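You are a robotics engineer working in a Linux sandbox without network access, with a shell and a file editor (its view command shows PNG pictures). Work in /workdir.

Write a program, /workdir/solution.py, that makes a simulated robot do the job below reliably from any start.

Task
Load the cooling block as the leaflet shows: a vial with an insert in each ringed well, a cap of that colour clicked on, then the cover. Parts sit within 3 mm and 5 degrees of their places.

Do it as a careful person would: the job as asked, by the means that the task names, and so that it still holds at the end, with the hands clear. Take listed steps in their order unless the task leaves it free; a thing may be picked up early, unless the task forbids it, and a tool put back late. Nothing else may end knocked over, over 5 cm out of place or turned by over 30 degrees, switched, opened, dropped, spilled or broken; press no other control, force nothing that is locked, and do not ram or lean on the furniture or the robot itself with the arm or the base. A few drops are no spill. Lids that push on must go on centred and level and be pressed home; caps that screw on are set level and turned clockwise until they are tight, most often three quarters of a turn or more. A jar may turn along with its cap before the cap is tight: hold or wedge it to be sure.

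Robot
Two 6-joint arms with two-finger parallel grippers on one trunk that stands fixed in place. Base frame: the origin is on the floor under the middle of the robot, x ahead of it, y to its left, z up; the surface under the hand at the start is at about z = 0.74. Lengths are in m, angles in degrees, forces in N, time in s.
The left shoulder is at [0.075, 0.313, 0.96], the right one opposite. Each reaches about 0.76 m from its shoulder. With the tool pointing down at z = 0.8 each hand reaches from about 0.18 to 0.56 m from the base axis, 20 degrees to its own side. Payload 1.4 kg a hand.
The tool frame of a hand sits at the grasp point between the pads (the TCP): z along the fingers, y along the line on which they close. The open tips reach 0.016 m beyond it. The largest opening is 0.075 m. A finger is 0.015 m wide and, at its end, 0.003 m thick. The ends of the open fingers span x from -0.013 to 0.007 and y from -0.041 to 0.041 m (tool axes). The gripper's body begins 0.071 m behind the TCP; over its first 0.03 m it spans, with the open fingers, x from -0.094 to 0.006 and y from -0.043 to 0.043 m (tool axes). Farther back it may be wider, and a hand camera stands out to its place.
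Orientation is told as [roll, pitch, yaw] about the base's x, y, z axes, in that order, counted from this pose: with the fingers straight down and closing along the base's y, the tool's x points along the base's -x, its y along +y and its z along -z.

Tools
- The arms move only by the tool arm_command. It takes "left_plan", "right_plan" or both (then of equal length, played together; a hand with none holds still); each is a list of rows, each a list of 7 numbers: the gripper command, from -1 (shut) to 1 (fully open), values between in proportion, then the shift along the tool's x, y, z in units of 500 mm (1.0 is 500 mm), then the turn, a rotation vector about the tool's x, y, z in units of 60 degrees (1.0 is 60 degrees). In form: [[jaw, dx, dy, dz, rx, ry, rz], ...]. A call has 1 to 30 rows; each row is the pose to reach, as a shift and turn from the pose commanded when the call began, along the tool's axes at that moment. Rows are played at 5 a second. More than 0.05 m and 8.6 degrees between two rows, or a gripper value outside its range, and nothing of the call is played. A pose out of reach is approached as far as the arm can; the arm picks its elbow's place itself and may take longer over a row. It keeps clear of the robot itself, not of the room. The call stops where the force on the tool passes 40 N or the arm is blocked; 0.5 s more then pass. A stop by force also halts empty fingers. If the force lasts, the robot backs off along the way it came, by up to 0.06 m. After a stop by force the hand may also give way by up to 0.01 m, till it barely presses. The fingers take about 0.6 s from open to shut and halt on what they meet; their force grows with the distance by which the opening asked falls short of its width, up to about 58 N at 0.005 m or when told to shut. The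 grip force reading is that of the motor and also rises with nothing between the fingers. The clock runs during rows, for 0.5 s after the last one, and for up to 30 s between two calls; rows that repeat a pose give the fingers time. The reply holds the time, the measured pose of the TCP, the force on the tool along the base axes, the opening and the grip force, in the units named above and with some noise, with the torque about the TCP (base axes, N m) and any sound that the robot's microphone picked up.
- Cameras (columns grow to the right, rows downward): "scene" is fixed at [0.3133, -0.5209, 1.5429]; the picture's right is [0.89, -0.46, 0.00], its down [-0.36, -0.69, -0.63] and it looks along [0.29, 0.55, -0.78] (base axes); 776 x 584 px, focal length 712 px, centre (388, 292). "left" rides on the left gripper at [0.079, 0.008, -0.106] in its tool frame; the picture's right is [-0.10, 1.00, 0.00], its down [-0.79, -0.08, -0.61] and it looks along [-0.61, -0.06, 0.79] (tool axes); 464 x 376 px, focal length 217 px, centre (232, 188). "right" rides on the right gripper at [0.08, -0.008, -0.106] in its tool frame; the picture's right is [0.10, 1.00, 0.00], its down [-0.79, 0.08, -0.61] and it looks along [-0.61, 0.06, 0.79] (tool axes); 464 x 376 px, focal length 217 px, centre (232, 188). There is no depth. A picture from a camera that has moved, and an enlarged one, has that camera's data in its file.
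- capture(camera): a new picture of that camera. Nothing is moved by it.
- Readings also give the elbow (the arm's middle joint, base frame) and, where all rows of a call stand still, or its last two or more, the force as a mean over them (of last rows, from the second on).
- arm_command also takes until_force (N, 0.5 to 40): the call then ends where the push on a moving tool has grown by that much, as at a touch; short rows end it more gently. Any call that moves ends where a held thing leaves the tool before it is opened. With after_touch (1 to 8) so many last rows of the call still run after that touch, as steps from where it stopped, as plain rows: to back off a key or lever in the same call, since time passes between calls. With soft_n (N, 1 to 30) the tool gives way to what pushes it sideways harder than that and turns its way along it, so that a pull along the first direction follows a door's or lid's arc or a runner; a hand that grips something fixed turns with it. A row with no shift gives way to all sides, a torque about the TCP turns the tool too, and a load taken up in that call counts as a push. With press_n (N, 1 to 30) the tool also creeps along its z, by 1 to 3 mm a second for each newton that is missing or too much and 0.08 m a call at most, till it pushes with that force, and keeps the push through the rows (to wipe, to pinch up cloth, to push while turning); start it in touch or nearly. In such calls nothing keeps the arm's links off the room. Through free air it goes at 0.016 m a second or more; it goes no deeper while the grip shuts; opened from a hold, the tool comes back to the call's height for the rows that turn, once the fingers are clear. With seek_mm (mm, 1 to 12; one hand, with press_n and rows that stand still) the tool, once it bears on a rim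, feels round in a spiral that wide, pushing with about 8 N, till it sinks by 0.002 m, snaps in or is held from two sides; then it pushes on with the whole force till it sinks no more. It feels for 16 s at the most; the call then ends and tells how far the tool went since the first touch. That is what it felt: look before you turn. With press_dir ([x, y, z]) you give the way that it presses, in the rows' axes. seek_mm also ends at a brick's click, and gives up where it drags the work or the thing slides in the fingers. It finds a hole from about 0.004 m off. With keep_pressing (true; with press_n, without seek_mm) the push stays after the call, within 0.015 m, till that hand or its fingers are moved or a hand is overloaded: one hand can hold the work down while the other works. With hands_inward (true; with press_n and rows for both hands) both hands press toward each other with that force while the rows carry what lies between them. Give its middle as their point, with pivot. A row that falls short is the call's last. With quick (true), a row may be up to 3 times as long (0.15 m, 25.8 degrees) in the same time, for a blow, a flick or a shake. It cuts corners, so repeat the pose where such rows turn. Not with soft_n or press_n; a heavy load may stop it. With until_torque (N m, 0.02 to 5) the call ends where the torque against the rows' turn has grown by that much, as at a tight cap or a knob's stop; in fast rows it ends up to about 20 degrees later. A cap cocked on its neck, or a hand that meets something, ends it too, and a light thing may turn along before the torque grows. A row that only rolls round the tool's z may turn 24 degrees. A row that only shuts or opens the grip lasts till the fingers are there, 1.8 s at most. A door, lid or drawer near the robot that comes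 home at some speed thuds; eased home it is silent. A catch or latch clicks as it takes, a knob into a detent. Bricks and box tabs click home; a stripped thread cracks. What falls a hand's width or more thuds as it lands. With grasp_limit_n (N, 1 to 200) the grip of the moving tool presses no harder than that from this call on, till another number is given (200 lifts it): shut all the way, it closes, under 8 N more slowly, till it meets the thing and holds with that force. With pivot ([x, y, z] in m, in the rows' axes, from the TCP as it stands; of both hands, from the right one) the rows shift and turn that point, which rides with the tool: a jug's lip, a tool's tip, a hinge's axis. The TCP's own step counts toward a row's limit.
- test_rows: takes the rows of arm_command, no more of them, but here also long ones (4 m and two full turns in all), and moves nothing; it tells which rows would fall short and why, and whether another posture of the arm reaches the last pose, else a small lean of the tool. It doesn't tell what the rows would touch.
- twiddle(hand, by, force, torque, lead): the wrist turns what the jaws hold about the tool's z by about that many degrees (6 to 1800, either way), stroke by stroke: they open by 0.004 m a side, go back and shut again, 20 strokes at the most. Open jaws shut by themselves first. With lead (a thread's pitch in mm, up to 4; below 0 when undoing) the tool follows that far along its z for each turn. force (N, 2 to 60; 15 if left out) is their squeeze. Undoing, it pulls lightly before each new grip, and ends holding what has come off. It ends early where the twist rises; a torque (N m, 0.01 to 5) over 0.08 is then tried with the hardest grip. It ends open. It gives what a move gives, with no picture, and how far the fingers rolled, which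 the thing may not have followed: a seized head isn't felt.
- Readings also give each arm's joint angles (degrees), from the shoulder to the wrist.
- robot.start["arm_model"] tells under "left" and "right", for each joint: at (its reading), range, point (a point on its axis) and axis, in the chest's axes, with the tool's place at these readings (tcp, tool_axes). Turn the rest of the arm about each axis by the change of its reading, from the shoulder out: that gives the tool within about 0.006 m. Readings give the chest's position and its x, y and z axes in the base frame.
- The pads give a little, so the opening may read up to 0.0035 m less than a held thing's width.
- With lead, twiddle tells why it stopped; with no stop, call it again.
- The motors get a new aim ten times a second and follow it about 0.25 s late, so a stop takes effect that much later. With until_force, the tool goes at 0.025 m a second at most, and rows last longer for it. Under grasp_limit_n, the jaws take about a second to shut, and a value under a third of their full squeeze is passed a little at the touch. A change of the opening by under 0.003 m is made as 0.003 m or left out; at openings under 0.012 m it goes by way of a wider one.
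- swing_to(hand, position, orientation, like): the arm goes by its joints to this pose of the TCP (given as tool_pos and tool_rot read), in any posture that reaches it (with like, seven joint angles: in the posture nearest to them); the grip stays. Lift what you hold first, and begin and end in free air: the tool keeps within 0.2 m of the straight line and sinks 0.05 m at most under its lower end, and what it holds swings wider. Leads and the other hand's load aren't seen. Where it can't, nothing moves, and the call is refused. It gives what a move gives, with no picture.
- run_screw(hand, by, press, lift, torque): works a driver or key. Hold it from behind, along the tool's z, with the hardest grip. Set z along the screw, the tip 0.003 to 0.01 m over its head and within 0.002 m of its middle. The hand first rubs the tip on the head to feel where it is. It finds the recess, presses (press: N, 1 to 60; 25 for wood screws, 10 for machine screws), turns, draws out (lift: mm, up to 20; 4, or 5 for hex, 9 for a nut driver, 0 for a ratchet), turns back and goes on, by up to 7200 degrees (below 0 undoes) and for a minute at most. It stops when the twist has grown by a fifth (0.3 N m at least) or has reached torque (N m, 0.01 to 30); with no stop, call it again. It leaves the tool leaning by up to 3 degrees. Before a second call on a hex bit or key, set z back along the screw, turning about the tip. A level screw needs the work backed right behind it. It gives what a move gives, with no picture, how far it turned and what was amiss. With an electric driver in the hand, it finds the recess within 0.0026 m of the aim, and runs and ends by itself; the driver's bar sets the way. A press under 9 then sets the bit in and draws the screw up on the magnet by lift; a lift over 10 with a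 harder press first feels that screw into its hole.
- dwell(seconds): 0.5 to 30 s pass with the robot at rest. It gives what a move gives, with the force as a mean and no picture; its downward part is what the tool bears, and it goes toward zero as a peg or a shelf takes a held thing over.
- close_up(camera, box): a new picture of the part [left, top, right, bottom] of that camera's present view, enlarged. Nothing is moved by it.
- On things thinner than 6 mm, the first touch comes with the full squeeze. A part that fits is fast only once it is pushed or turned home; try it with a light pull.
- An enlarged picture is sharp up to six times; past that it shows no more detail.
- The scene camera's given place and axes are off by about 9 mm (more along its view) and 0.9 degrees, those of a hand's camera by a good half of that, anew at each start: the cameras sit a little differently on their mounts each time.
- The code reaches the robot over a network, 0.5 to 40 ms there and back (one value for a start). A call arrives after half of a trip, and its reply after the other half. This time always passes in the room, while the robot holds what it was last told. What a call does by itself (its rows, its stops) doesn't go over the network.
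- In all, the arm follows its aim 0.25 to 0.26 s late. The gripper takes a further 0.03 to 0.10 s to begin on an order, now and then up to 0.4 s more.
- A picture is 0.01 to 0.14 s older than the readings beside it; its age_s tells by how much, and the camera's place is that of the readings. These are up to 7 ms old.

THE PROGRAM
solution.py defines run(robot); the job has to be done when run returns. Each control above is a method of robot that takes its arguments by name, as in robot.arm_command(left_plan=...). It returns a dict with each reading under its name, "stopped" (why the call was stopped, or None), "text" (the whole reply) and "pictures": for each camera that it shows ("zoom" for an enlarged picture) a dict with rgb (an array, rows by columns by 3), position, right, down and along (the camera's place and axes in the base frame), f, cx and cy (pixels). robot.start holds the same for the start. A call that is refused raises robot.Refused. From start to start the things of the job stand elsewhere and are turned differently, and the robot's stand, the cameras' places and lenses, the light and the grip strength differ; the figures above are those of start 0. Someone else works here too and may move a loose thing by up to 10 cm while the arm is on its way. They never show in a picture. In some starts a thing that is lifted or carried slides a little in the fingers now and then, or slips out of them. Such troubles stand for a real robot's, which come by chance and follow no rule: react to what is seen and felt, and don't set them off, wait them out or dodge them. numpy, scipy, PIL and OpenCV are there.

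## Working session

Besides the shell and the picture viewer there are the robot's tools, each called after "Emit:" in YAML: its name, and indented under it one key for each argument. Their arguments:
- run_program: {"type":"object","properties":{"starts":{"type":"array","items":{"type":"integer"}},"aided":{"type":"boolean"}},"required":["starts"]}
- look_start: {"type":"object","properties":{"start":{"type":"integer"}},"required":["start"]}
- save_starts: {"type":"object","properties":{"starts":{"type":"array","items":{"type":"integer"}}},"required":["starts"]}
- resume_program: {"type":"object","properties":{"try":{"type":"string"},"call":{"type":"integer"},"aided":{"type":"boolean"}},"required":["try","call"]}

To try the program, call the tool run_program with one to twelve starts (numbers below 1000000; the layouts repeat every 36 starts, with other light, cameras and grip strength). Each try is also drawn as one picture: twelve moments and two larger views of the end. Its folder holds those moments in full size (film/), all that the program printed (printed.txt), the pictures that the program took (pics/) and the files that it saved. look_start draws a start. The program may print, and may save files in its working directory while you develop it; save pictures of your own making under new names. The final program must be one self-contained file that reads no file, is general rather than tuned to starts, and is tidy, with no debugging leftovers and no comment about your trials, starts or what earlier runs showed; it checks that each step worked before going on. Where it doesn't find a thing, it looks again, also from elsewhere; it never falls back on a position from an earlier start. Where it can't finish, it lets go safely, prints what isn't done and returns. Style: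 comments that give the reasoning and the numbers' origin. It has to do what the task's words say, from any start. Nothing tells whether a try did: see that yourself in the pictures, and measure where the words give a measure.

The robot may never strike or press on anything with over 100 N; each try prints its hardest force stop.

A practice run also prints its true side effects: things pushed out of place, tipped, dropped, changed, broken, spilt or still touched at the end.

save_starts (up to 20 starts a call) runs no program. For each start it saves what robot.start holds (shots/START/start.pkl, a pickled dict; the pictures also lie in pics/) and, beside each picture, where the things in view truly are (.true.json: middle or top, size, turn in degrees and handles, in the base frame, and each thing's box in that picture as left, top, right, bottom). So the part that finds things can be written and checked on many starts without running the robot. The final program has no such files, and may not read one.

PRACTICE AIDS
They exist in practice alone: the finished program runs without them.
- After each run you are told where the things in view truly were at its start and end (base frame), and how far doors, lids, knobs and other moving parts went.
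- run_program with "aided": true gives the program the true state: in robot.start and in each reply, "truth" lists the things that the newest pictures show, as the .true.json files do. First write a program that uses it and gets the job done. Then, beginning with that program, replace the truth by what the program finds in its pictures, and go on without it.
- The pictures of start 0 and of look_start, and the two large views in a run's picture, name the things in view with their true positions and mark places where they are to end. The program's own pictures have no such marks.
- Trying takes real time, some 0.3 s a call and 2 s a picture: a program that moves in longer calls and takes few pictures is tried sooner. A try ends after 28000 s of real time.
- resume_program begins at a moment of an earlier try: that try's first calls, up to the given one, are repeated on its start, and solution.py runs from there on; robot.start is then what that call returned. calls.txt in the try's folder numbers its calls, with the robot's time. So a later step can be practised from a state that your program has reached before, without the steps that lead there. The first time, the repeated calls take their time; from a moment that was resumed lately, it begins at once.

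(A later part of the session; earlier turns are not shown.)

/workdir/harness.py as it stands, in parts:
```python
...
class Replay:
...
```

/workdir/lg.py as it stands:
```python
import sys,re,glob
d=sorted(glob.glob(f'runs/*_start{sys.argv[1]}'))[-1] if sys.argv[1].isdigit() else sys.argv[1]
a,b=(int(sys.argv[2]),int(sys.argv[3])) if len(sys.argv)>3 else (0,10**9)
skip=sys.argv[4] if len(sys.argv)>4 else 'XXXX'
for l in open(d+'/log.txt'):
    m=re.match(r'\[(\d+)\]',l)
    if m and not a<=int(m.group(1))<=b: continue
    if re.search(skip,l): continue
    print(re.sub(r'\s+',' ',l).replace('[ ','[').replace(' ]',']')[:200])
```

```bash
cd /workdir && cat > t54.py <<'EOF'
import sys,numpy as np
from harness import Replay
np.set_printoptions(precision=1,suppress=True,linewidth=200)
r=Replay(sys.argv[1])
m=r.start['arm_model']['left']; print(m['range']); print(m['at'])
for i in range(int(sys.argv[2])-1,int(sys.argv[3])):
    n,kw,rep=r.log[i]
    if isinstance(rep,tuple): print(i+1,n,rep); continue
    if 'left_joint angles' not in rep: print(i+1,n); continue
    print(i+1,n,len(kw.get('left_plan') or []),rep['left_joint angles'],rep['left_tool_pos'],rep['left_tool_rot'],rep.get('stopped'),[ (k,rep[k]) for k in rep if 'reach' in k])
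EOF
python t54.py runs/035_start294 160 190; python lg.py runs/035_start294 150 170
```

```text
[[-148.0, 173.0], [-88.0, 118.0], [0.0, 0.0], [2.0, 175.0], [-88.0, 88.0], [2.0, 178.0], [-118.0, 118.0]]
[13.38, 9.68, 0.0, 91.68, 79.04, 89.47, 13.29]
160 close_up
161 arm_command 15 [10.4, 68.0, 0.0, 49.7, 63.0, 51.1, -88.9] [0.5452, 0.1397, 0.7671] [-1.7, -38.9, -98.4] None []
162 close_up
163 arm_command 6 [10.2, 66.9, 0.0, 50.5, 61.9, 51.0, -88.9] [0.5491, 0.1401, 0.7734] [0.0, -39.0, -99.4] None []
164 arm_command 6 [10.3, 69.4, 0.0, 49.4, 61.0, 51.2, -88.8] [0.5502, 0.1397, 0.7568] [-0.6, -38.8, -99.0] None []
165 arm_command 6 [10.4, 69.2, 0.0, 50.2, 60.0, 51.3, -88.5] [0.5505, 0.1397, 0.755] [-0.4, -38.7, -98.9] None []
166 arm_command 11 [10.5, 67.1, 0.0, 49.5, 62.7, 51.4, -88.4] [0.5497, 0.1387, 0.7755] [-0.3, -38.7, -99.0] None []
167 arm_command 12 [10.4, 63.3, 0.0, 40.6, 75.2, 51.4, -88.3] [0.5496, 0.1391, 0.8472] [0.0, -38.7, -99.1] None []
168 arm_command 30 [11.5, 64.5, 0.0, 41.0, 87.3, 57.3, -38.9] [0.464, 0.1496, 0.8503] [-33.8, -9.0, -43.9] None [('left hand out of reach, approached as far as the arm can', 'row 14 (row 14: joint 4 at its end (1 is at the shoulder); short by 0.004 m and 3.0 degrees)')]
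169 close_up
170 close_up
171 swing_to 0 [11.6, 64.7, 0.0, 40.8, 87.6, 57.4, -38.9] [0.4635, 0.1494, 0.8499] [-33.9, -8.8, -43.9] None []
172 dwell 0 [11.6, 64.7, 0.0, 40.8, 87.6, 57.4, -38.9] [0.4635, 0.1492, 0.8501] [-33.9, -8.9, -44.0] None []
173 arm_command 22 [11.7, 60.3, 0.0, 52.1, 87.5, 61.7, -14.5] [0.4198, 0.1548, 0.8553] [-32.0, 12.6, -24.7] None [('left hand out of reach, approached as far as the arm can', 'row 8 (row 8: joint 4 at its end (1 is at the shoulder); short by 0.006 m and 6.0 degrees)')]
174 close_up
175 close_up
176 swing_to 0 [11.9, 60.3, 0.0, 52.3, 87.4, 61.7, -14.4] [0.4191, 0.154, 0.8546] [-32.0, 12.8, -24.9] None []
177 dwell 0 [11.7, 60.3, 0.0, 52.3, 87.4, 61.7, -14.5] [0.4193, 0.1546, 0.8546] [-32.0, 12.7, -24.8] None []
178 arm_command 14 [11.3, 57.9, 0.0, 60.0, 87.6, 63.3, 0.9] [0.3915, 0.1574, 0.8569] [-26.3, 25.9, -10.4] None [('left hand out of reach, approached as far as the arm can', 'row 6 (row 6: joint 4 at its end (1 is at the shoulder); short by 0.008 m and 6.0 degrees)')]
179 close_up
180 close_up
181 swing_to 0 [11.3, 58.0, 0.0, 59.9, 87.6, 63.3, 0.9] [0.3913, 0.157, 0.8568] [-26.3, 25.9, -10.5] None []
182 dwell 0 [11.3, 58.0, 0.0, 59.9, 87.6, 63.3, 0.9] [0.3913, 0.157, 0.8568] [-26.3, 25.9, -10.5] None []
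183 arm_command 10 [10.4, 55.7, 0.0, 67.4, 87.6, 63.8, 13.5] [0.3675, 0.1593, 0.8591] [-17.9, 35.7, 4.5] None [('left hand out of reach, approached as far as the arm can', 'row 4 (row 4: joint 4 at its end (1 is at the shoulder); short by 0.003 m and 3.0 degrees)')]
184 close_up
185 swing_to 0 [10.4, 55.7, 0.0, 67.3, 87.6, 63.8, 13.5] [0.3675, 0.1592, 0.859] [-17.9, 35.8, 4.5] None []
186 dwell 0 [10.4, 55.7, 0.0, 67.4, 87.6, 63.8, 13.5] [0.3675, 0.1593, 0.859] [-17.9, 35.8, 4.5] None []
187 swing_to 0 [10.5, 55.7, 0.0, 67.5, 87.5, 63.8, 13.5] [0.3671, 0.159, 0.8585] [-17.9, 35.8, 4.5] None []
188 dwell 0 [10.5, 55.7, 0.0, 67.5, 87.5, 63.8, 13.6] [0.3672, 0.159, 0.8585] [-17.9, 35.8, 4.5] None []
189 arm_command 8 [9.8, 54.2, 0.0, 72.5, 87.7, 63.9, 22.0] [0.3514, 0.1605, 0.8608] [-9.6, 41.3, 16.8] None [('left hand out of reach, approached as far as the arm can', 'row 5 (row 5: joint 4 at its end (1 is at the shoulder); short by 0.005 m and 6.0 degrees)')]
190 swing_to 0 [-5.5, 3.5, 0.0, 105.1, 59.2, 89.8, -7.5] [0.3538, 0.3337, 0.9578] [1.4, -12.1, -2.2] None []
[151] held [0.81 0.92] [64 49] [0.04 -0.05 0.31 3.31 -5.8 -1.78] 
[151] error [0.28 0.37 -5.23] turn [-0.24 -0.25 -0.] 
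[151] in 
[152] down [-0.84 -0.78 -16.77] 
[156] placed [0.92 0.62] [103 134] [0.09 0.4 0.02 0.86 5.92 0.] 
[156] empty shows 47.0 
[156] #### step 2 the vial in the red well 156 
[156] == pick vial az -98.0 lean 40.0 0.0247 [1. 0. 13.] gap 3.6 cost 6.2 
[160] look vial False 0.73 [152] [1.52 0.91 -0.83 0. 0. 5.99] 
[160] reversed -60 
[162] look vial False 0.816 [103] [-0.89 0.93 0.51 -0. 0. 0.82] 
[164] at grasp [-0.54 0.54 -0.29 -1.91 -4.3 0.51] 
[165] grip 14.0 
[166] set down [346.97 157.58 771.27] az 32.4 lean -43.4 [-0.1 -0.06 0.99] 
[168] TROUBLE the vial in the red well the left arm was stopped: row 14 (row 14: joint 4 at its end (1 is at the shoulder); short by 0.004 m and 3.0 degrees) 
[169] TROUBLE the vial in the red well as it is held it can't be put in 
[170] set down [346.97 157.58 771.27] az 32.4 lean -43.4 [-0.1 -0.06 0.99] 
Traceback (most recent call last): 
 File "/workdir/dev.py", line 43, in run 
 dump(job,r,k); job.log('#### step',k,step[0],round(time.time()-t0)); job.complete(*step) 
 ~~~~~~~~~~~~^^^^^^^ 
 File "/workdir/dev.py", line 111, in comp 
 return complete(self,name,kind,colour) 
 File "/workdir/core.py", line 2346, in complete 
 raise Trouble(f"{attempt + 1} attempts failed") 
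core.Trouble: 8 attempts failed 
```

```bash
cd /workdir && grep -l "joint 4\|at its end" runs/03*/log.txt runs/02*/log.txt; grep -B3 -A3 "at its end" runs/035_start288/log.txt runs/035_start291/log.txt | cut -c1-250
```

```text
runs/035_start288/log.txt
runs/035_start291/log.txt
runs/035_start294/log.txt
runs/035_start288/log.txt-[555] grip 14.3
runs/035_start288/log.txt-[556] set down [347.57  59.13 756.47] az 18.9 lean -37.4 [-0.38 -0.13  0.91]
runs/035_start288/log.txt-[562] down [ 4.07 -1.07  1.96 -1.54 -4.75 -3.39]
runs/035_start288/log.txt:[565] TROUBLE the green cap the left arm was stopped: row 9 (row 9: joint 4 at its end (1 is at the shoulder); short by 0.008 m and 0.0 degrees)
runs/035_start288/log.txt-[578] placed [0. 0.] [105 104] [0. 0. 0. 0. 0. 0.]
runs/035_start288/log.txt-[589] survey [0.34 0.06 0.74] False [('red cap', 1, [0.499, 0.091, 0.753]), ('green cap', 1, [0.348, 0.06, 0.744])]
runs/035_start288/log.txt-[589] == pick green cap az -59.8 lean 32.0 0.0256 [ 3.5  0.  13. ] gap 5.8 cost 1.7
--
runs/035_start291/log.txt-[424] grip 14.5
runs/035_start291/log.txt-[425] set down [329.08 207.6  757.59] az 10.2 lean -37.8 [-0.4  -0.07  0.91]
runs/035_start291/log.txt-[431] down [-2.27  0.04  5.91  3.61 19.84 -0.46]
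runs/035_start291/log.txt:[434] TROUBLE the yellow cap the left arm was stopped: row 8 (row 8: joint 4 at its end (1 is at the shoulder); short by 0.005 m and 0.0 degrees)
runs/035_start291/log.txt:[436] TROUBLE the yellow cap the left arm was stopped: row 3 (row 3: joint 4 at its end (1 is at the shoulder); short by 0.006 m and 0.0 degrees)
runs/035_start291/log.txt-[444] placed [0.03 0.11] [105 105] [-0.55 -1.22 -1.04  2.51 -1.42  0.  ]
runs/035_start291/log.txt-[450] survey [0.32 0.21 0.74] False [('red cap', 1, [0.443, 0.03, 0.752]), ('yellow cap', 0, [0.321, 0.207, 0.748]), ('green cap', 1, [0.453, 0.087, 0.752])]
runs/035_start291/log.txt-[450] == pick yellow cap az 13.5 lean -20.0 0.0256 [ 1.  0. 13.] gap 7.1 cost 4.6
```

```bash
cd /workdir && python lg.py runs/035_start300 60 2000 "error|held|^\[[0-9]*\] vial|reversed" | head -90; cat runs/035_start300/printed.txt | head -30
```

```text
[67] survey [0.49 0.14 0.74] True [('vial', 1, [0.531, 0.093, 0.77]), ('vial', 1, [0.523, 0.137, 0.77]), ('vial', 1, [0.515, 0.181, 0.771]), ('insert', 1, [0.488, 0.085, 0.77]), ('insert', 1, [0.48, 0
[67] == pick vial az -23.7 lean 28.0 0.0247 [1. 0. 13.] gap 8.6 cost 0.0169 
[70] board 0.825 [103] [-0.34 -1.64 -1.05 -1.33 2.01 0.26] 
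[70] look vial True 0.887 [106] [0.3 -0.27 -0.18 8.56 0.83 -0.] 
[72] board 0.848 [99] [-0.31 -0.13 -0.04 0.23 1.15 -0.11] 
[72] look vial True 0.973 [112] [0.41 -0.12 -0.39 2.44 0.79 -0.] 
[74] at grasp [-1.03 -0.32 -0.4 0.62 0.64 0.56] 
[75] grip 13.9 
[77] way in: az -33.6 lean 28.9 
[87] in 
[88] down [-1.23 -1.03 -18.06] 
[92] placed [0.85 0.87] [100 102] [-0.11 0.39 0.04 0.17 -4.16 0.] 
[92] empty shows 47.0 
[92] #### step 1 the vial in the green well 89 
[92] FAKE ('drop', 0.92) 
[92] == pick vial az -19.3 lean 28.0 0.0247 [1. 0. 13.] gap 10.0 cost 0.0648 
[96] board 0.9 [160] [-0.38 -0.18 -1.19 1.39 1.96 3.52] 
[96] look vial True 0.867 [105] [0.09 -0.23 -0.1 1.12 4.36 0.] 
[98] board 0.856 [167] [-0.76 -1.05 -0.54 3.5 1.5 -0.12] 
[98] look vial True 0.964 [111] [0.25 0.01 -0.38 0.08 3.76 0.] 
[101] at grasp [-0.13 0.08 0.03 -2.39 2.92 -0.6] 
[102] grip 14.0 
[104] way in: az -39.4 lean 28.6 
[117] placed [0. 0.08] [98 133] [-0.07 -0.9 -0.82 -1.76 -1.37 0.] 
[117] empty shows 180.5 
[130] survey [0.46 -0.07 0.74] False [('vial', 1, [0.515, 0.181, 0.771]), ('vial', 0, [0.38, -0.06, 0.746]), ('insert', 1, [0.488, 0.085, 0.77]), ('insert', 1, [0.48, 0.129, 0.77]), ('insert', 1, [0.4
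[130] == pick vial az -14.6 lean 28.0 0.0247 [1. 0. 13.] gap 14.2 cost 0.0756 
[133] board 0.921 [189] [-0.95 0.78 -1.77 7.88 5.81 9.09] 
[133] look vial True 0.905 [105] [0.31 -0.2 -0.46 -6.5 2.68 -0.] 
[135] board 0.821 [201] [-1.06 -1.26 -0.12 3.03 1.92 -0.28] 
[135] look vial True 0.927 [109] [0.29 -0.24 -0.67 -1.64 2.81 -0.] 
[137] at grasp [-0.02 -1.01 0.29 1.63 0.31 -3.18] 
[138] grip 13.8 
[144] way in: az -39.4 lean 27.8 
[154] in 
[155] down [0.3 -0.14 -16.94] 
[159] placed [0.92 0.68] [105 121] [0.12 0.02 0.15 -0.99 -2.92 0.] 
[159] empty shows 43.5 
[159] #### step 2 the vial in the red well 150 
[159] == pick vial az -5.8 lean 20.0 0.0247 [1. 0. 13.] gap 4.4 cost 1.4 
[165] look vial False 0.871 [170] [2.54 -3.18 0.18 0. 0. -11.21] 
[167] look vial False 0.809 [162] [-1.03 0.42 2. -0. -0. 6.79] 
[170] at grasp [0.7 0.63 -0.21 1.19 -1.9 3.1] 
[171] grip 13.9 
[172] set down [339.57 60.73 759.22] az -126.0 lean 19.8 [-0.58 -0.81 0.] 
[178] down [1.54 1.56 -1.13 -4.62 4.88 7.36] 
[190] survey [0.34 0.06 0.74] False [('vial', -0.69, [0.449, -0.002, 0.778]), ('insert', 1, [0.488, 0.085, 0.77]), ('insert', 1, [0.48, 0.129, 0.77]), ('insert', 1, [0.472, 0.174, 0.77]), ('red cap', 
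[190] == pick vial az -61.0 lean 28.0 0.0247 [1. 0. 13.] gap 34.1 cost 0.385 
[193] look vial True 0.107 [121] [-1.79 -2.28 -0.64 36.35 -26.06 44.01] 
[193] TROUBLE the vial in the red well it isn't where it was 
[205] placed [0.02 0.02] [98 132] [0.35 0.79 0. 2.48 -1.69 0.] 
[205] empty shows 167.0 
[216] survey [0.45 -0. 0.74] False [('insert', 1, [0.488, 0.085, 0.77]), ('insert', 1, [0.48, 0.129, 0.77]), ('insert', 1, [0.472, 0.174, 0.77]), ('red cap', 1, [0.449, 0.078, 0.753]), ('yellow cap', 
[225] survey [0.49 0.14 0.74] True [('vial', -0.71, [0.457, 0.001, 0.773]), ('insert', 1, [0.488, 0.082, 0.769]), ('insert', 1, [0.48, 0.127, 0.77]), ('insert', 1, [0.472, 0.171, 0.77]), ('red cap', 1
[225] == pick vial az -66.8 lean 10.0 0.0247 [1. 0. 13.] gap 21.6 cost 2.0 
[228] look vial True 0.0354 [113] [-7.7 3.35 -0.91 -25. 21.74 -29.04] 
[228] == pick vial az -52.3 lean 44.3 0.0247 [1. 0. 13.] gap 13.2 cost 2.6 
[231] look vial True 0.0968 [93] [0.52 -2.34 -0.03 23.54 -7.84 11.48] 
[231] TROUBLE the vial in the red well it isn't where it was 
[241] placed [0.02 0.02] [98 132] [0.21 0.75 -0. 1.03 0.51 0.] 
[241] empty shows 148.0 
[252] survey [0.46 -0.01 0.74] False [('insert', 1, [0.488, 0.082, 0.769]), ('insert', 1, [0.48, 0.127, 0.77]), ('insert', 1, [0.472, 0.171, 0.77]), ('red cap', 1, [0.449, 0.075, 0.753]), ('yellow cap
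[261] survey [0.49 0.14 0.74] True [('vial', 1, [0.349, 0.076, 0.763]), ('insert', 1, [0.488, 0.083, 0.77]), ('insert', 1, [0.48, 0.127, 0.77]), ('insert', 1, [0.472, 0.172, 0.769]), ('red cap', 1, [0
[261] == pick vial az -37.7 lean 28.0 0.0247 [1. 0. 13.] gap 61.5 cost 0.00831 
[264] look vial False 0.196 [163] [-0.3 -2.4 1.58 -8.95 5.73 0.01] 
[264] TROUBLE the vial in the red well it isn't where it was 
[274] placed [0.01 0.03] [100 137] [-0.78 -0.34 -0. -0.16 -1.42 0.] 
[274] empty shows 178.0 
[285] survey [0.35 0.08 0.74] False [('vial', 0.11, [0.342, 0.063, 0.746]), ('insert', 1, [0.488, 0.083, 0.77]), ('insert', 1, [0.48, 0.127, 0.77]), ('insert', 1, [0.472, 0.172, 0.769]), ('red cap', 1
[285] == pick vial az -122.8 lean 35.0 0.0247 [1. 0. 13.] gap 5.9 cost 2.0 
[288] look vial False 0.691 [162] [1.23 4.08 -1.53 -0. -0. -73.29] 
[290] look vial False 0.701 [154] [0.42 2.29 0.46 0. 0. 13.12] 
[292] at grasp [0.58 0.41 -0.55 -1.01 -0.87 3.03] 
[293] grip 13.7 
[294] set down [324.8 147.97 775.96] az 53.6 lean -45.7 [-0.03 -0.05 1.] 
[301] down [3.17 -1.41 7.77 -16.1 8.55 15.28] 
[310] survey [0.32 0.14 0.74] False [('vial', 1, [0.328, 0.147, 0.763]), ('insert', 1, [0.488, 0.083, 0.77]), ('insert', 1, [0.48, 0.127, 0.77]), ('insert', 1, [0.472, 0.172, 0.769]), ('red cap', 1, [
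[310] == pick vial az -29.6 lean 28.0 0.0247 [1. 0. 13.] gap 64.7 cost 0.0693 
[313] look vial False 0.42 [162] [-1.29 -0.02 1.07 4.63 -43.7 0.] 
[313] == pick vial az -79.9 lean 45.0 0.0247 [1. 0. 13.] gap 68.5 cost 2.3 
[316] look vial False 0.76 [167] [1.12 -1.34 -6.1 35.53 5.7 -0.13] 
[318] look vial False 0.886 [175] [-1.54 0.24 1.72 -4.27 0.41 -0.] 
[321] at grasp [-2.28 1.83 -1.99 5.87 5.95 6.3] 
[322] grip 14.0 
[323] set down [329.42 154.12 757.89] az 53.4 lean -33.2 [-0.58 -0.79 -0.17] 
[330] down [-0.6 -1.07 0.1 -4.6 0.98 -1.56] 
[339] survey [0.32 0.14 0.74] False [('insert', 1, [0.488, 0.083, 0.77]), ('insert', 1, [0.48, 0.127, 0.77]), ('insert', 1, [0.472, 0.172, 0.769]), ('red cap', 1, [0.448, 0.076, 0.753]), ('yellow cap'
[348] survey [0.49 0.14 0.74] True [('vial', -0.62, [0.459, -0.008, 0.765]), ('insert', 1, [0.489, 0.086, 0.77]), ('insert', 1, [0.48, 0.13, 0.77]), ('insert', 1, [0.472, 0.174, 0.77]), ('red cap', 1,
[348] == pick vial az -66.5 lean 20.0 0.0247 [1. 0. 13.] gap 13.1 cost 10.1 
[351] look vial True 0.346 [78] [3.68 -11.21 -0.97 21.47 48.67 -39.57] 
fakes 7 {1: ('drop', 0.92), 3: ('drop', 0.71), 7: ('drop', 0.88), 9: ('drop', 0.61)}
the vial in the green well: FAKE: the held thing left the tool
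the vial in the red well: it isn't where it was
the vial in the red well: it isn't where it was
the vial in the red well: it isn't where it was
the vial in the red well: it isn't where it was
the vial in the red well: it isn't where it was
the vial in the red well: it isn't where it was
the vial in the red well: there is no way to take it
the vial in the red well: it isn't where it was
Traceback (most recent call last):
  File "/workdir/dev.py", line 43, in run
    dump(job,r,k); job.log('#### step',k,step[0],round(time.time()-t0)); job.complete(*step)
                                                                         ~~~~~~~~~~~~^^^^^^^
  File "/workdir/dev.py", line 111, in comp
    return complete(self,name,kind,colour)
  File "/workdir/core.py", line 2346, in complete
    raise Trouble(f"{attempt + 1} attempts failed")
core.Trouble: 8 attempts failed
```

```bash
cd /workdir && cat src/h_bench.py
```

```text
# ---------------------------------------------------------------- the bench

class Prism:
    """A rectangle with rounded corners that stands on the table and has a level top."""

    def __init__(self, middle, yaw, half, top, radius=0.0):
        self.frame = pose(turn(UP * yaw), flat(middle))
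        self.half, self.top, self.radius = np.array(half), top, radius

    def beside(self, points):
        """Level distance from its side; below zero inside."""
        d = np.abs((points[..., :2] - self.frame[:2, 3]) @ self.frame[:2, :2]) - self.half
        return np.linalg.norm(np.maximum(d, 0), axis=-1) + np.minimum(d.max(-1), 0) - self.radius

    def gap(self, points):
        return np.maximum(self.beside(points), points[..., 2] - self.top)


BOARD_TOP_Z = TABLE_Z + 8 * MM
LEAFLET_LEAN = 24 * DEG  # it stands behind the block and the board, and leans back at least so far
HOLE_FLOOR_Z = BOARD_TOP_Z  # in the board's rails and in the block's wells alike


class Board:
    """The blue board; its frame lies on the plate's top, with x along the rails."""

    # Middle (y), half sizes, foot and top of the plate, the vials' rail and the inserts' rail.
    BOXES = np.array([[0, 67.4, 65.4, -8, 0], [36, 59.7, 13, 0, 14], [-8, 56.4, 9.5, 0, 16]]) * MM
    HOLES = {VIAL: np.array([[x, 36, 0] for x in (-45, 0, 45)]) * MM,
             INSERT: np.array([[x, -8, 0] for x in (-45, 0, 45)]) * MM}

    def __init__(self, T):
        self.T = T

    def prisms(self, T=None):
        T = self.T if T is None else T
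        return [Prism(apply(T, np.array([0, y, 0])), bearing(T[:3, 0]), [a, b], T[2, 3] + top)
                for y, a, b, _, top in self.BOXES]

    @staticmethod
    def looks(light):
        return coloured(display(light), "blue", 0.22).astype(float)

    def outline(self, T, view):
        eye, edges = apply(inverse(T), view.eye), []
        for y, a, b, foot, top in self.BOXES:
            corners = np.array([[a, y - b, 0], [a, y + b, 0], [-a, y + b, 0], [-a, y - b, 0]])
            for start, end in zip(corners, np.roll(corners, -1, axis=0)):
                out = unit(np.cross(end - start, UP))
                faces_eye = unit(eye - start) @ out
                if faces_eye > 0:
                    edges.append((start + foot * UP, end + foot * UP, out - UP))
                if faces_eye > 0.15 or (faces_eye <= 0 and foot < 0):  # a rail's far edge hardly shows
                    edges.append((start + top * UP, end + top * UP, out + UP))
        points, tangents, outward = straight_edges(T, edges, 3 * MM)
        seen = ~covered_by(self.prisms(T)[1:], points + 0.3 * MM * outward, view.eye)
        return points[seen], tangents[seen], outward[seen]


def covered_by(prisms, points, eye):
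    """Which points lie under or behind one of these prisms, seen from the eye."""
    hidden = np.zeros(points.shape[:-1], bool)
    for prism in prisms:
        # the share of the way to the eye after which a ray has risen to the prism's top
        rise = np.clip((prism.top - points[..., 2:]) / np.maximum(eye[2] - points[..., 2:], 1e-4), 0, 1)
        for share in (np.minimum(rise / 2, 0.05), rise / 2, rise):  # a flat ray soon leaves through the side
            hidden |= (rise[..., 0] > 0) & (prism.beside(points + share * (eye - points)) < 0)
    return hidden


def find_board(views, middle, half):
    """The blue board near middle, from its outline in these views; or None."""
    step = 1.0 * MM
    image, places = views[0].from_above(np.r_[middle[:2], BOARD_TOP_Z], half, step)
    blue = cv2.morphologyEx(coloured(image, "blue", 0.25).astype(np.uint8), cv2.MORPH_OPEN, np.ones((5, 5)))
    best, best_score = None, 0.35
    for contour in cv2.findContours(blue, cv2.RETR_EXTERNAL, cv2.CHAIN_APPROX_SIMPLE)[0]:
        (u, v), sides, angle = cv2.minAreaRect(contour)
        if min(sides) * step < 0.122 or max(sides) * step > 0.152:
            continue
        for quarter in range(4):
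            T = pose(turn(UP * (angle + 90 * quarter) * DEG), places[0, 0] + np.array([u, v, 0]) * step)
            freedom = motions(np.eye(3), [3 * MM, 3 * MM, 0], [0, 0, 2 * DEG])
            T = fit_outline(Board(T), T, views, freedom, T[:3, 3], 7 * MM).T
            score = np.mean([seen_from(Board(T), view)[1] for view in views])
            if score > best_score:
                best, best_score = Board(T), score
    return best


def seen_from(board, view):
    """The camera's pose that lays the board's outline on the picture, and how well it lies."""
    freedom = motions(np.eye(3), [1.2 * MM, 1.2 * MM, 0.8 * MM], [0.25 * DEG] * 3)
    fit = fit_outline(board, board.T, [view], freedom, view.eye + 0.13 * view.camera[:3, 2], 3 * MM)
    return board.T @ inverse(fit.T) @ view.camera, fit.share


class Bench:
    """What is known of the things on the table."""

    def __init__(self):
        self.block = None
        self.rings = {}  # for each colour, the number of the well that it rings
        self.board = None
        self.parts = []
        self.wall_x = np.inf  # the leaflet's foot
        self.astray = set()  # the kinds of which a part has been lost, and so may lie anyhow
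        self.failures = []  # where something showed but couldn't be taken; after two, it may be no part at all

    def block_prisms(self):
        """The block's foot, on which the cover stands, and its body."""
        middle, yaw = self.block[:3, 3], bearing(self.block[:3, 0])
        return [Prism(middle, yaw, [71 * MM, 50 * MM], TABLE_Z + 8 * MM),
                Prism(middle, yaw, [64 * MM, 43 * MM], BLOCK_TOP_Z)]

    def fixtures(self):
        return self.block_prisms() + (self.board.prisms() if self.board else [])

    def clearance(self, points, without=()):
        """The least gap between each set of points and all that stands on the table.

        A brush with the top of something heavy does no harm, so that gap counts more.
        """
        wall = (self.wall_x - points[..., 0]) * np.cos(LEAFLET_LEAN) + (points[..., 2] - TABLE_Z) * np.sin(LEAFLET_LEAN)
        gap = np.minimum(3 * (points[..., 2] - TABLE_Z), wall)
        for prism in self.fixtures():
            gap = np.minimum(gap, np.maximum(prism.beside(points), 3 * (points[..., 2] - prism.top)))
        for part in self.parts:
            if part not in without:
                gap = np.minimum(gap, part.prism().gap(points))
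        return gap.min(-1)

    def worth_searching(self, points):
        """Not beyond the hands' reach, and not on the leaflet, whose drawings would pass for the things themselves."""
        worth = (points[..., 0] > TRUNK_X + 60 * MM) & (points[..., 0] < self.wall_x + 15 * MM)
        return worth & (sum(np.linalg.norm(flat(points - place), axis=-1) < 20 * MM for place in self.failures) < 2)

    def covered(self, points, eye):
        return covered_by(self.fixtures(), points, eye)

    def ground(self, points, radius=0.0):
        """The height of what a thing with a foot of this radius would rest on at these places."""
        z = np.full(points.shape[:-1], TABLE_Z)
        for prism in self.fixtures():
            z = np.where(prism.beside(points) < radius, np.maximum(z, prism.top), z)
        return z

    def holes(self, kind):
        """The feet of the holes that take this kind of part."""
        feet = [apply(self.block, WELLS)] if kind in (VIAL, INSERT) else []
        if self.board and kind in Board.HOLES:
            feet.append(apply(self.board.T, Board.HOLES[kind]))
        return flat(np.concatenate(feet + [np.zeros((0, 3))])) + HOLE_FLOOR_Z * UP

    def wells_in(self, view, margin):
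        """Where a picture shows the wells, widened by this margin."""
        return sum(view.shadow(well + (WELL_RADIUS + margin) * circle(16)) for well in apply(self.block, WELLS)) > 0

    def dark_things(self, view):
        """Where a picture shows the wells and the vials."""
        vials = sum(view.shadow(apply(part.T, part.hull()), 2 * MM) for part in self.parts if part.kind is VIAL)
        return (self.wells_in(view, 2 * MM) | (vials > 0)).astype(np.float32)

    def pale_on_block(self, view):
        """Where the block shows; and there, where something paler than it does, and how well that could.

        Its top and its wells can be told apart only if the camera's place has been found from them.
        """
        view = copy.copy(view)
        view.camera, margin = (view.camera, 6 * MM) if view.by_block is None else (view.by_block, 1.5 * MM)
        bodies = [apply(p.frame, box_corners([*-p.half, TABLE_Z], [*p.half, p.top])) for p in self.block_prisms()]
        block = view.shadow(bodies[0], margin) | view.shadow(bodies[1], margin)
        if view.by_block is None:
            return block, 0, 0
        wells, rims = (self.wells_in(view, more) for more in (-margin, margin / 2))
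        top = view.shadow(apply(self.block, box_corners([-62 * MM, -41 * MM, 0], [62 * MM, 41 * MM, 0]))) > rims
        grey, shade = display(view.light).min(2), 0
        for _ in range(2):  # the top's own shade changes with the glare on it
            plain = (top & (grey > 0.85 * shade) & (view.hidden == 0)).astype(np.float32)
            shade = cv2.blur(grey * plain, (61, 61)) / (cv2.blur(plain, (61, 61)) + 1e-6)
        paler = (wells & (grey > 0.8 * shade)) | (top & (grey > 1.08 * shade))
        return block, paler, np.maximum(wells | paler, 0.4 * (top & (shade < 225)))


class Search:
    """A search for the loose parts of one kind, by how a part's body would cover that colour in all views."""

    def __init__(self, bench, kind, views, middle):
        self.bench, self.kind, self.views = bench, kind, views
        self.body = kind.surface(8 * MM, 0.8 * MM)
        self.halo = np.c_[2 * self.body[:, :2], kind.length / 2 + 1.5 * (self.body[:, 2] - kind.length / 2)]
        self.masks = []  # for each view, where the colour shows and where it could
        for view in views:
            block, paler, telling = bench.pale_on_block(view) if kind is INSERT else (0, 0, 0)  # both are grey
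            colour = part_mask(view, kind, middle, 1 - (view.hidden | block)) | paler
            valid = (1 - block + telling) * (1 - view.hidden)
            for part in bench.parts:
                if part.kind not in (kind, COVER):
                    valid = valid * (colour | 1 - view.shadow(apply(part.T, part.hull())))
            self.masks.append(np.dstack([colour, valid]).astype(np.float32))
        for well in bench.rings.values() if kind in CAPS.values() else ():  # a ring would pass for a cap
            self.strike_out(apply(bench.block, WELLS[well] + 12 * MM * circle(12)))
        for part in bench.parts:
            if part.kind is kind:
                self.strike_out(apply(part.T, kind.surface(8 * MM, -1.5 * MM)))

    def strike_out(self, corners):
        for mask, view in zip(self.masks, self.views):
            mask[..., 0] *= 1 - view.shadow(corners)

    def cover(self, points, blinds):
        """The shares of each set of points that are seen, and seen in colour."""
        seen = hits = 0
        for mask, view in zip(self.masks, self.views):
            hit, valid = np.moveaxis(sample(mask, view.project(points)), -1, 0)
            valid = valid * ~covered_by(blinds, points, view.eye)
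            seen, hits = seen + valid.mean(1), hits + (hit * valid).mean(1)
        return seen / len(self.views), hits / len(self.views)

    def score(self, poses):
        """Near 1 for a pose whose body is all in colour, with none round it."""
        (seen, hits), (around, spill) = (self.cover(shape @ poses[:, :3, :3].swapaxes(1, 2) + poses[:, None, :3, 3],
                                                    self.bench.fixtures()[1:]) for shape in (self.body, self.halo))
        return hits / (seen + 0.05) - 0.7 * spill / (around + 0.05)

    def places(self, middle, half):
        """The places on a fine grid over which the views show the colour."""
        g = np.arange(-half, half, 2 * MM)
        grid = flat(middle) + np.stack(np.meshgrid(g, g, [0.0]), -1)[:, :, 0]
        near = np.zeros(grid.shape[:2], bool)
        for height in {self.kind.radius, self.kind.length / 4, self.kind.length / 2}:
            points = grid + (self.bench.ground(grid)[..., None] + height) * UP
            near |= sum(sample(cv2.dilate(mask, np.ones((5, 5))), view.project(points))[..., 0] > 0.5
                        for mask, view in zip(self.masks, self.views)) >= min(len(self.views), 2)
        return grid[near & self.bench.worth_searching(grid)][:6000]

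    def postures(self, places, propped):
        """The ways a part can rest with its middle over these places: its axis, and its feet."""
        bench, kind = self.bench, self.kind
        holes = bench.holes(kind)
        if propped:  # on an edge, or in a well that is too wide for it
            places = places[np.min([prism.beside(places) for prism in bench.fixtures()], axis=0) < kind.length / 2]
            for rise in (25 * DEG, 60 * DEG):
                for level in circle(12):
                    axis = np.cos(rise) * level + np.sin(rise) * UP
                    feet = places - kind.length / 2 * flat(axis)
                    feet[:, 2] = bench.ground(feet) + kind.radius * np.cos(rise)
                    yield axis, np.r_[feet, holes - 5 * MM * level]
            return
        holes = holes[:, None] + np.r_[[0 * UP], 1.5 * MM * circle(6)]
        yield UP, np.r_[holes.reshape(-1, 3), places + bench.ground(places, kind.radius / 2)[:, None] * UP]
        for axis in circle(24)[:12]:
            ends = places[:, None] + np.array([[-0.3], [0], [0.3]]) * kind.length * axis
            z = bench.ground(ends).max(1) + kind.radius
            yield axis, places + z[:, None] * UP - kind.length / 2 * axis

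    def guesses(self, places, propped):
        """The poses among these postures that cover much of the colour."""
        poses = []
        for axis, feet in self.postures(places, propped):
            R = axis_frame(axis, 0 * UP)[:3, :3]
            if len(feet):
                blinds = self.bench.fixtures()[1:] if axis[2] else []
                seen, hits = self.cover(feet[:, None] + self.body[::3] @ R.T, blinds)
                share = hits / (seen + 0.03)
                poses += [pose(R, feet[k]) for k in np.argsort(-share)[:250] if share[k] > 0.35]
        return np.array(poses).reshape(-1, 4, 4)

    def climb(self, T):
        """The best pose near T for a part that may lie at any slant, by random trials of shrinking spread."""
        random, middle = np.random.default_rng(0), self.kind.length / 2 * UP
        for spread in (1, 1, 0.6, 0.4, 0.25):
            x = np.r_[np.zeros((1, 6)), spread * random.normal(size=(400, 6))] * np.repeat([3 * MM, 12 * DEG], 3)
            poses = np.array([nudged(T, change, apply(T, middle)) for change in x])
            T = poses[self.score(poses).argmax()]
        return T

    def judge(self, part):
        """The part fitted to its outline, with that fit's evidence and share.

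        Each view is fitted on its own for these, since the cameras' places may disagree by millimetres.
        """
        if part.slanted:
            part = Part(self.kind, part.fit(self.views, 1, 2 * MM).T, self.bench)
        fits = [part.fit([view], 1.5) for view in self.views]
        agree, visible = sum(fit.agree.sum() for fit in fits), sum(fit.visible.sum() for fit in fits)
        doubt = 0.15 * visible * part.slanted  # a slant has more freedom to fit by chance, and is rare
        return part, sum(fit.evidence for fit in fits) - doubt, agree / max(visible, 40)

    def find(self, middle, half, count, propped):
        """Up to count parts near middle; if propped, also such as have fallen against something."""
        kind, places, found = self.kind, self.places(middle, half), []
        guesses = np.concatenate([self.guesses(places, slant) for slant in {False, propped}])
        for _ in range(count + 3):
            if not len(guesses) or len(found) == count:
                break
            score = self.score(guesses)
            if score.max() < 0.38:
                break
            # The outline decides between standing, lying and leaning there, and which end is which.
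            middles, rise = guesses[:, :3, 3] + kind.length / 2 * guesses[:, :3, 2], guesses[:, 2, 2]
            near = np.linalg.norm(middles - middles[score.argmax()], axis=1) < 12 * MM
            rivals = near & (score > score.max() - 0.35)
            groups = [rivals & group for group in (rise > 0.99, rise < 0.01, (rise > 0.01) & (rise < 0.99))]
            parts = [Part(kind, guesses[group][score[group].argmax()], self.bench) for group in groups if group.any()]
            if propped:
                climbed = [Part(kind, self.climb(part.T), self.bench) for part in parts if not part.upright]
                parts += [part for part in climbed if part.slanted]
            parts += [part.reversed() for part in parts if propped or not part.upright or kind is not INSERT]
            part, _, share = max(map(self.judge, parts), key=lambda judged: judged[1])
            part.T = part.fit(self.views).T
            if share > 0.6:
                found.append(part)
            self.strike_out(apply(part.T, kind.surface(8 * MM, -1.0 * MM)))
            guesses = guesses[~rivals & (score > 0.2)]
        return found
```

```bash
cd /workdir && python lg.py runs/035_start300 283 320; cat t39.py; cat t43.py; python t39.py 4 runs/035_start300:180:190 runs/035_start300:285:290 runs/035_start300:302:318
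```

```text
[285] survey [0.35 0.08 0.74] False [('vial', 0.11, [0.342, 0.063, 0.746]), ('insert', 1, [0.488, 0.083, 0.77]), ('insert', 1, [0.48, 0.127, 0.77]), ('insert', 1, [0.472, 0.172, 0.769]), ('red cap', 1
[285] == pick vial az -122.8 lean 35.0 0.0247 [1. 0. 13.] gap 5.9 cost 2.0 
[288] look vial False 0.691 [162] [1.23 4.08 -1.53 -0. -0. -73.29] 
[288] reversed 6 
[290] look vial False 0.701 [154] [0.42 2.29 0.46 0. 0. 13.12] 
[292] at grasp [0.58 0.41 -0.55 -1.01 -0.87 3.03] 
[293] grip 13.7 
[294] set down [324.8 147.97 775.96] az 53.6 lean -45.7 [-0.03 -0.05 1.] 
[301] down [3.17 -1.41 7.77 -16.1 8.55 15.28] 
[310] survey [0.32 0.14 0.74] False [('vial', 1, [0.328, 0.147, 0.763]), ('insert', 1, [0.488, 0.083, 0.77]), ('insert', 1, [0.48, 0.127, 0.77]), ('insert', 1, [0.472, 0.172, 0.769]), ('red cap', 1, [
[310] == pick vial az -29.6 lean 28.0 0.0247 [1. 0. 13.] gap 64.7 cost 0.0693 
[313] look vial False 0.42 [162] [-1.29 -0.02 1.07 4.63 -43.7 0.] 
[313] reversed 46 
[313] == pick vial az -79.9 lean 45.0 0.0247 [1. 0. 13.] gap 68.5 cost 2.3 
[316] look vial False 0.76 [167] [1.12 -1.34 -6.1 35.53 5.7 -0.13] 
[316] reversed -41 
[318] look vial False 0.886 [175] [-1.54 0.24 1.72 -4.27 0.41 -0.] 
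Traceback (most recent call last): 
 File "/workdir/dev.py", line 43, in run 
 dump(job,r,k); job.log('#### step',k,step[0],round(time.time()-t0)); job.complete(*step) 
 ~~~~~~~~~~~~^^^^^^^ 
 File "/workdir/dev.py", line 111, in comp 
 return complete(self,name,kind,colour) 
 File "/workdir/core.py", line 2346, in complete 
 raise Trouble(f"{attempt + 1} attempts failed") 
core.Trouble: 8 attempts failed 
"""show the zoom pictures taken in a range of calls: python t39.py RUN from to cols"""
import sys,numpy as np,cv2,harness
def pics(d,a,b):
    r=harness.Replay(d); out=[]
    for n in range(a,b):
        try: rep=r.reply(n)
        except Exception as e: continue
        if isinstance(rep,dict) and 'zoom' in rep.get('pictures',{}): out.append(rep['pictures']['zoom']['rgb'])
    return out
if __name__=='__main__':
    ims=[]
    for spec in sys.argv[2:]:
        d,a,b=spec.split(':'); ims+=pics(d,int(a),int(b))
    c=int(sys.argv[1]); ims+=[0*ims[0]]*(-len(ims)%c)
    cv2.imwrite('v/m.png',np.vstack([np.hstack(ims[i:i+c]) for i in range(0,len(ims),c)])[...,::-1]); print(len(ims))
"""re-run a survey offline from logged pictures: RUN CK first_call last_call KIND x y"""
import sys,time,numpy as np,core,rp,cv2,viz
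from core import *
np.set_printoptions(precision=3,suppress=True,linewidth=200)
def views_from(job,r,a,b,arm):
    vs=[]
    for n in range(a,b):
        name,kw,rep=r.log[n]
        if isinstance(rep,tuple): continue
        if name!='close_up':
            for x in (job.left,job.right):
                try: x.note(rep)
                except Trouble: pass
        elif kw['camera']==arm.side:
            r.n=n; arm.bias=np.eye(4); vs.append(job.look(arm,np.array([.5,0,.75]),.17))
    return vs
def show(vs,parts,masks=None):
    ims=[viz.draw(v,[(p.outline(p.T,v)[0],(255,0,255)) for p in parts],1) for v in vs]
    if masks: ims=[np.vstack([im,(np.dstack([m[...,0],m[...,0],np.maximum(m[...,0],.4*(1-m[...,1]))])*255).astype(np.uint8)]) for im,m in zip(ims,masks)]
    return np.hstack(ims)
if __name__=='__main__':
    d,ck,a,b,kind,x,y=sys.argv[1:8]; job,r=rp.load(d,int(ck)); kind={k.name:k for k in STOCK}[kind]
    vs=views_from(job,r,int(a),int(b),job.left)[-3:]; job.views_of=lambda *a:vs; job.bench.astray.add(kind)
    job.bench.parts.remove(min(job.loose(kind),key=lambda p:p.middle[1]))
    S=[]; init,judge=Search.__init__,Search.judge
    def i2(s,*a): init(s,*a); S.append((s.kind,[m.copy() for m in s.masks]))
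    def j2(s,p):
        o=judge(s,p); print('  ',s.kind.name,p.middle,p.axis,'->',o[0].middle,o[0].axis,round(o[1]),round(o[2],2),s.score(np.array([o[0].T]))); return o
    Search.__init__,Search.judge=i2,j2
    t=time.time(); job.survey(np.array([float(x),float(y),TABLE_Z])); print(time.time()-t,[(p.middle,p.axis) for p in job.loose(kind)])
    cv2.imwrite('v/m.png',show(vs,job.loose(kind),[m for k,m in S if k is kind][0])[...,::-1])
12
```

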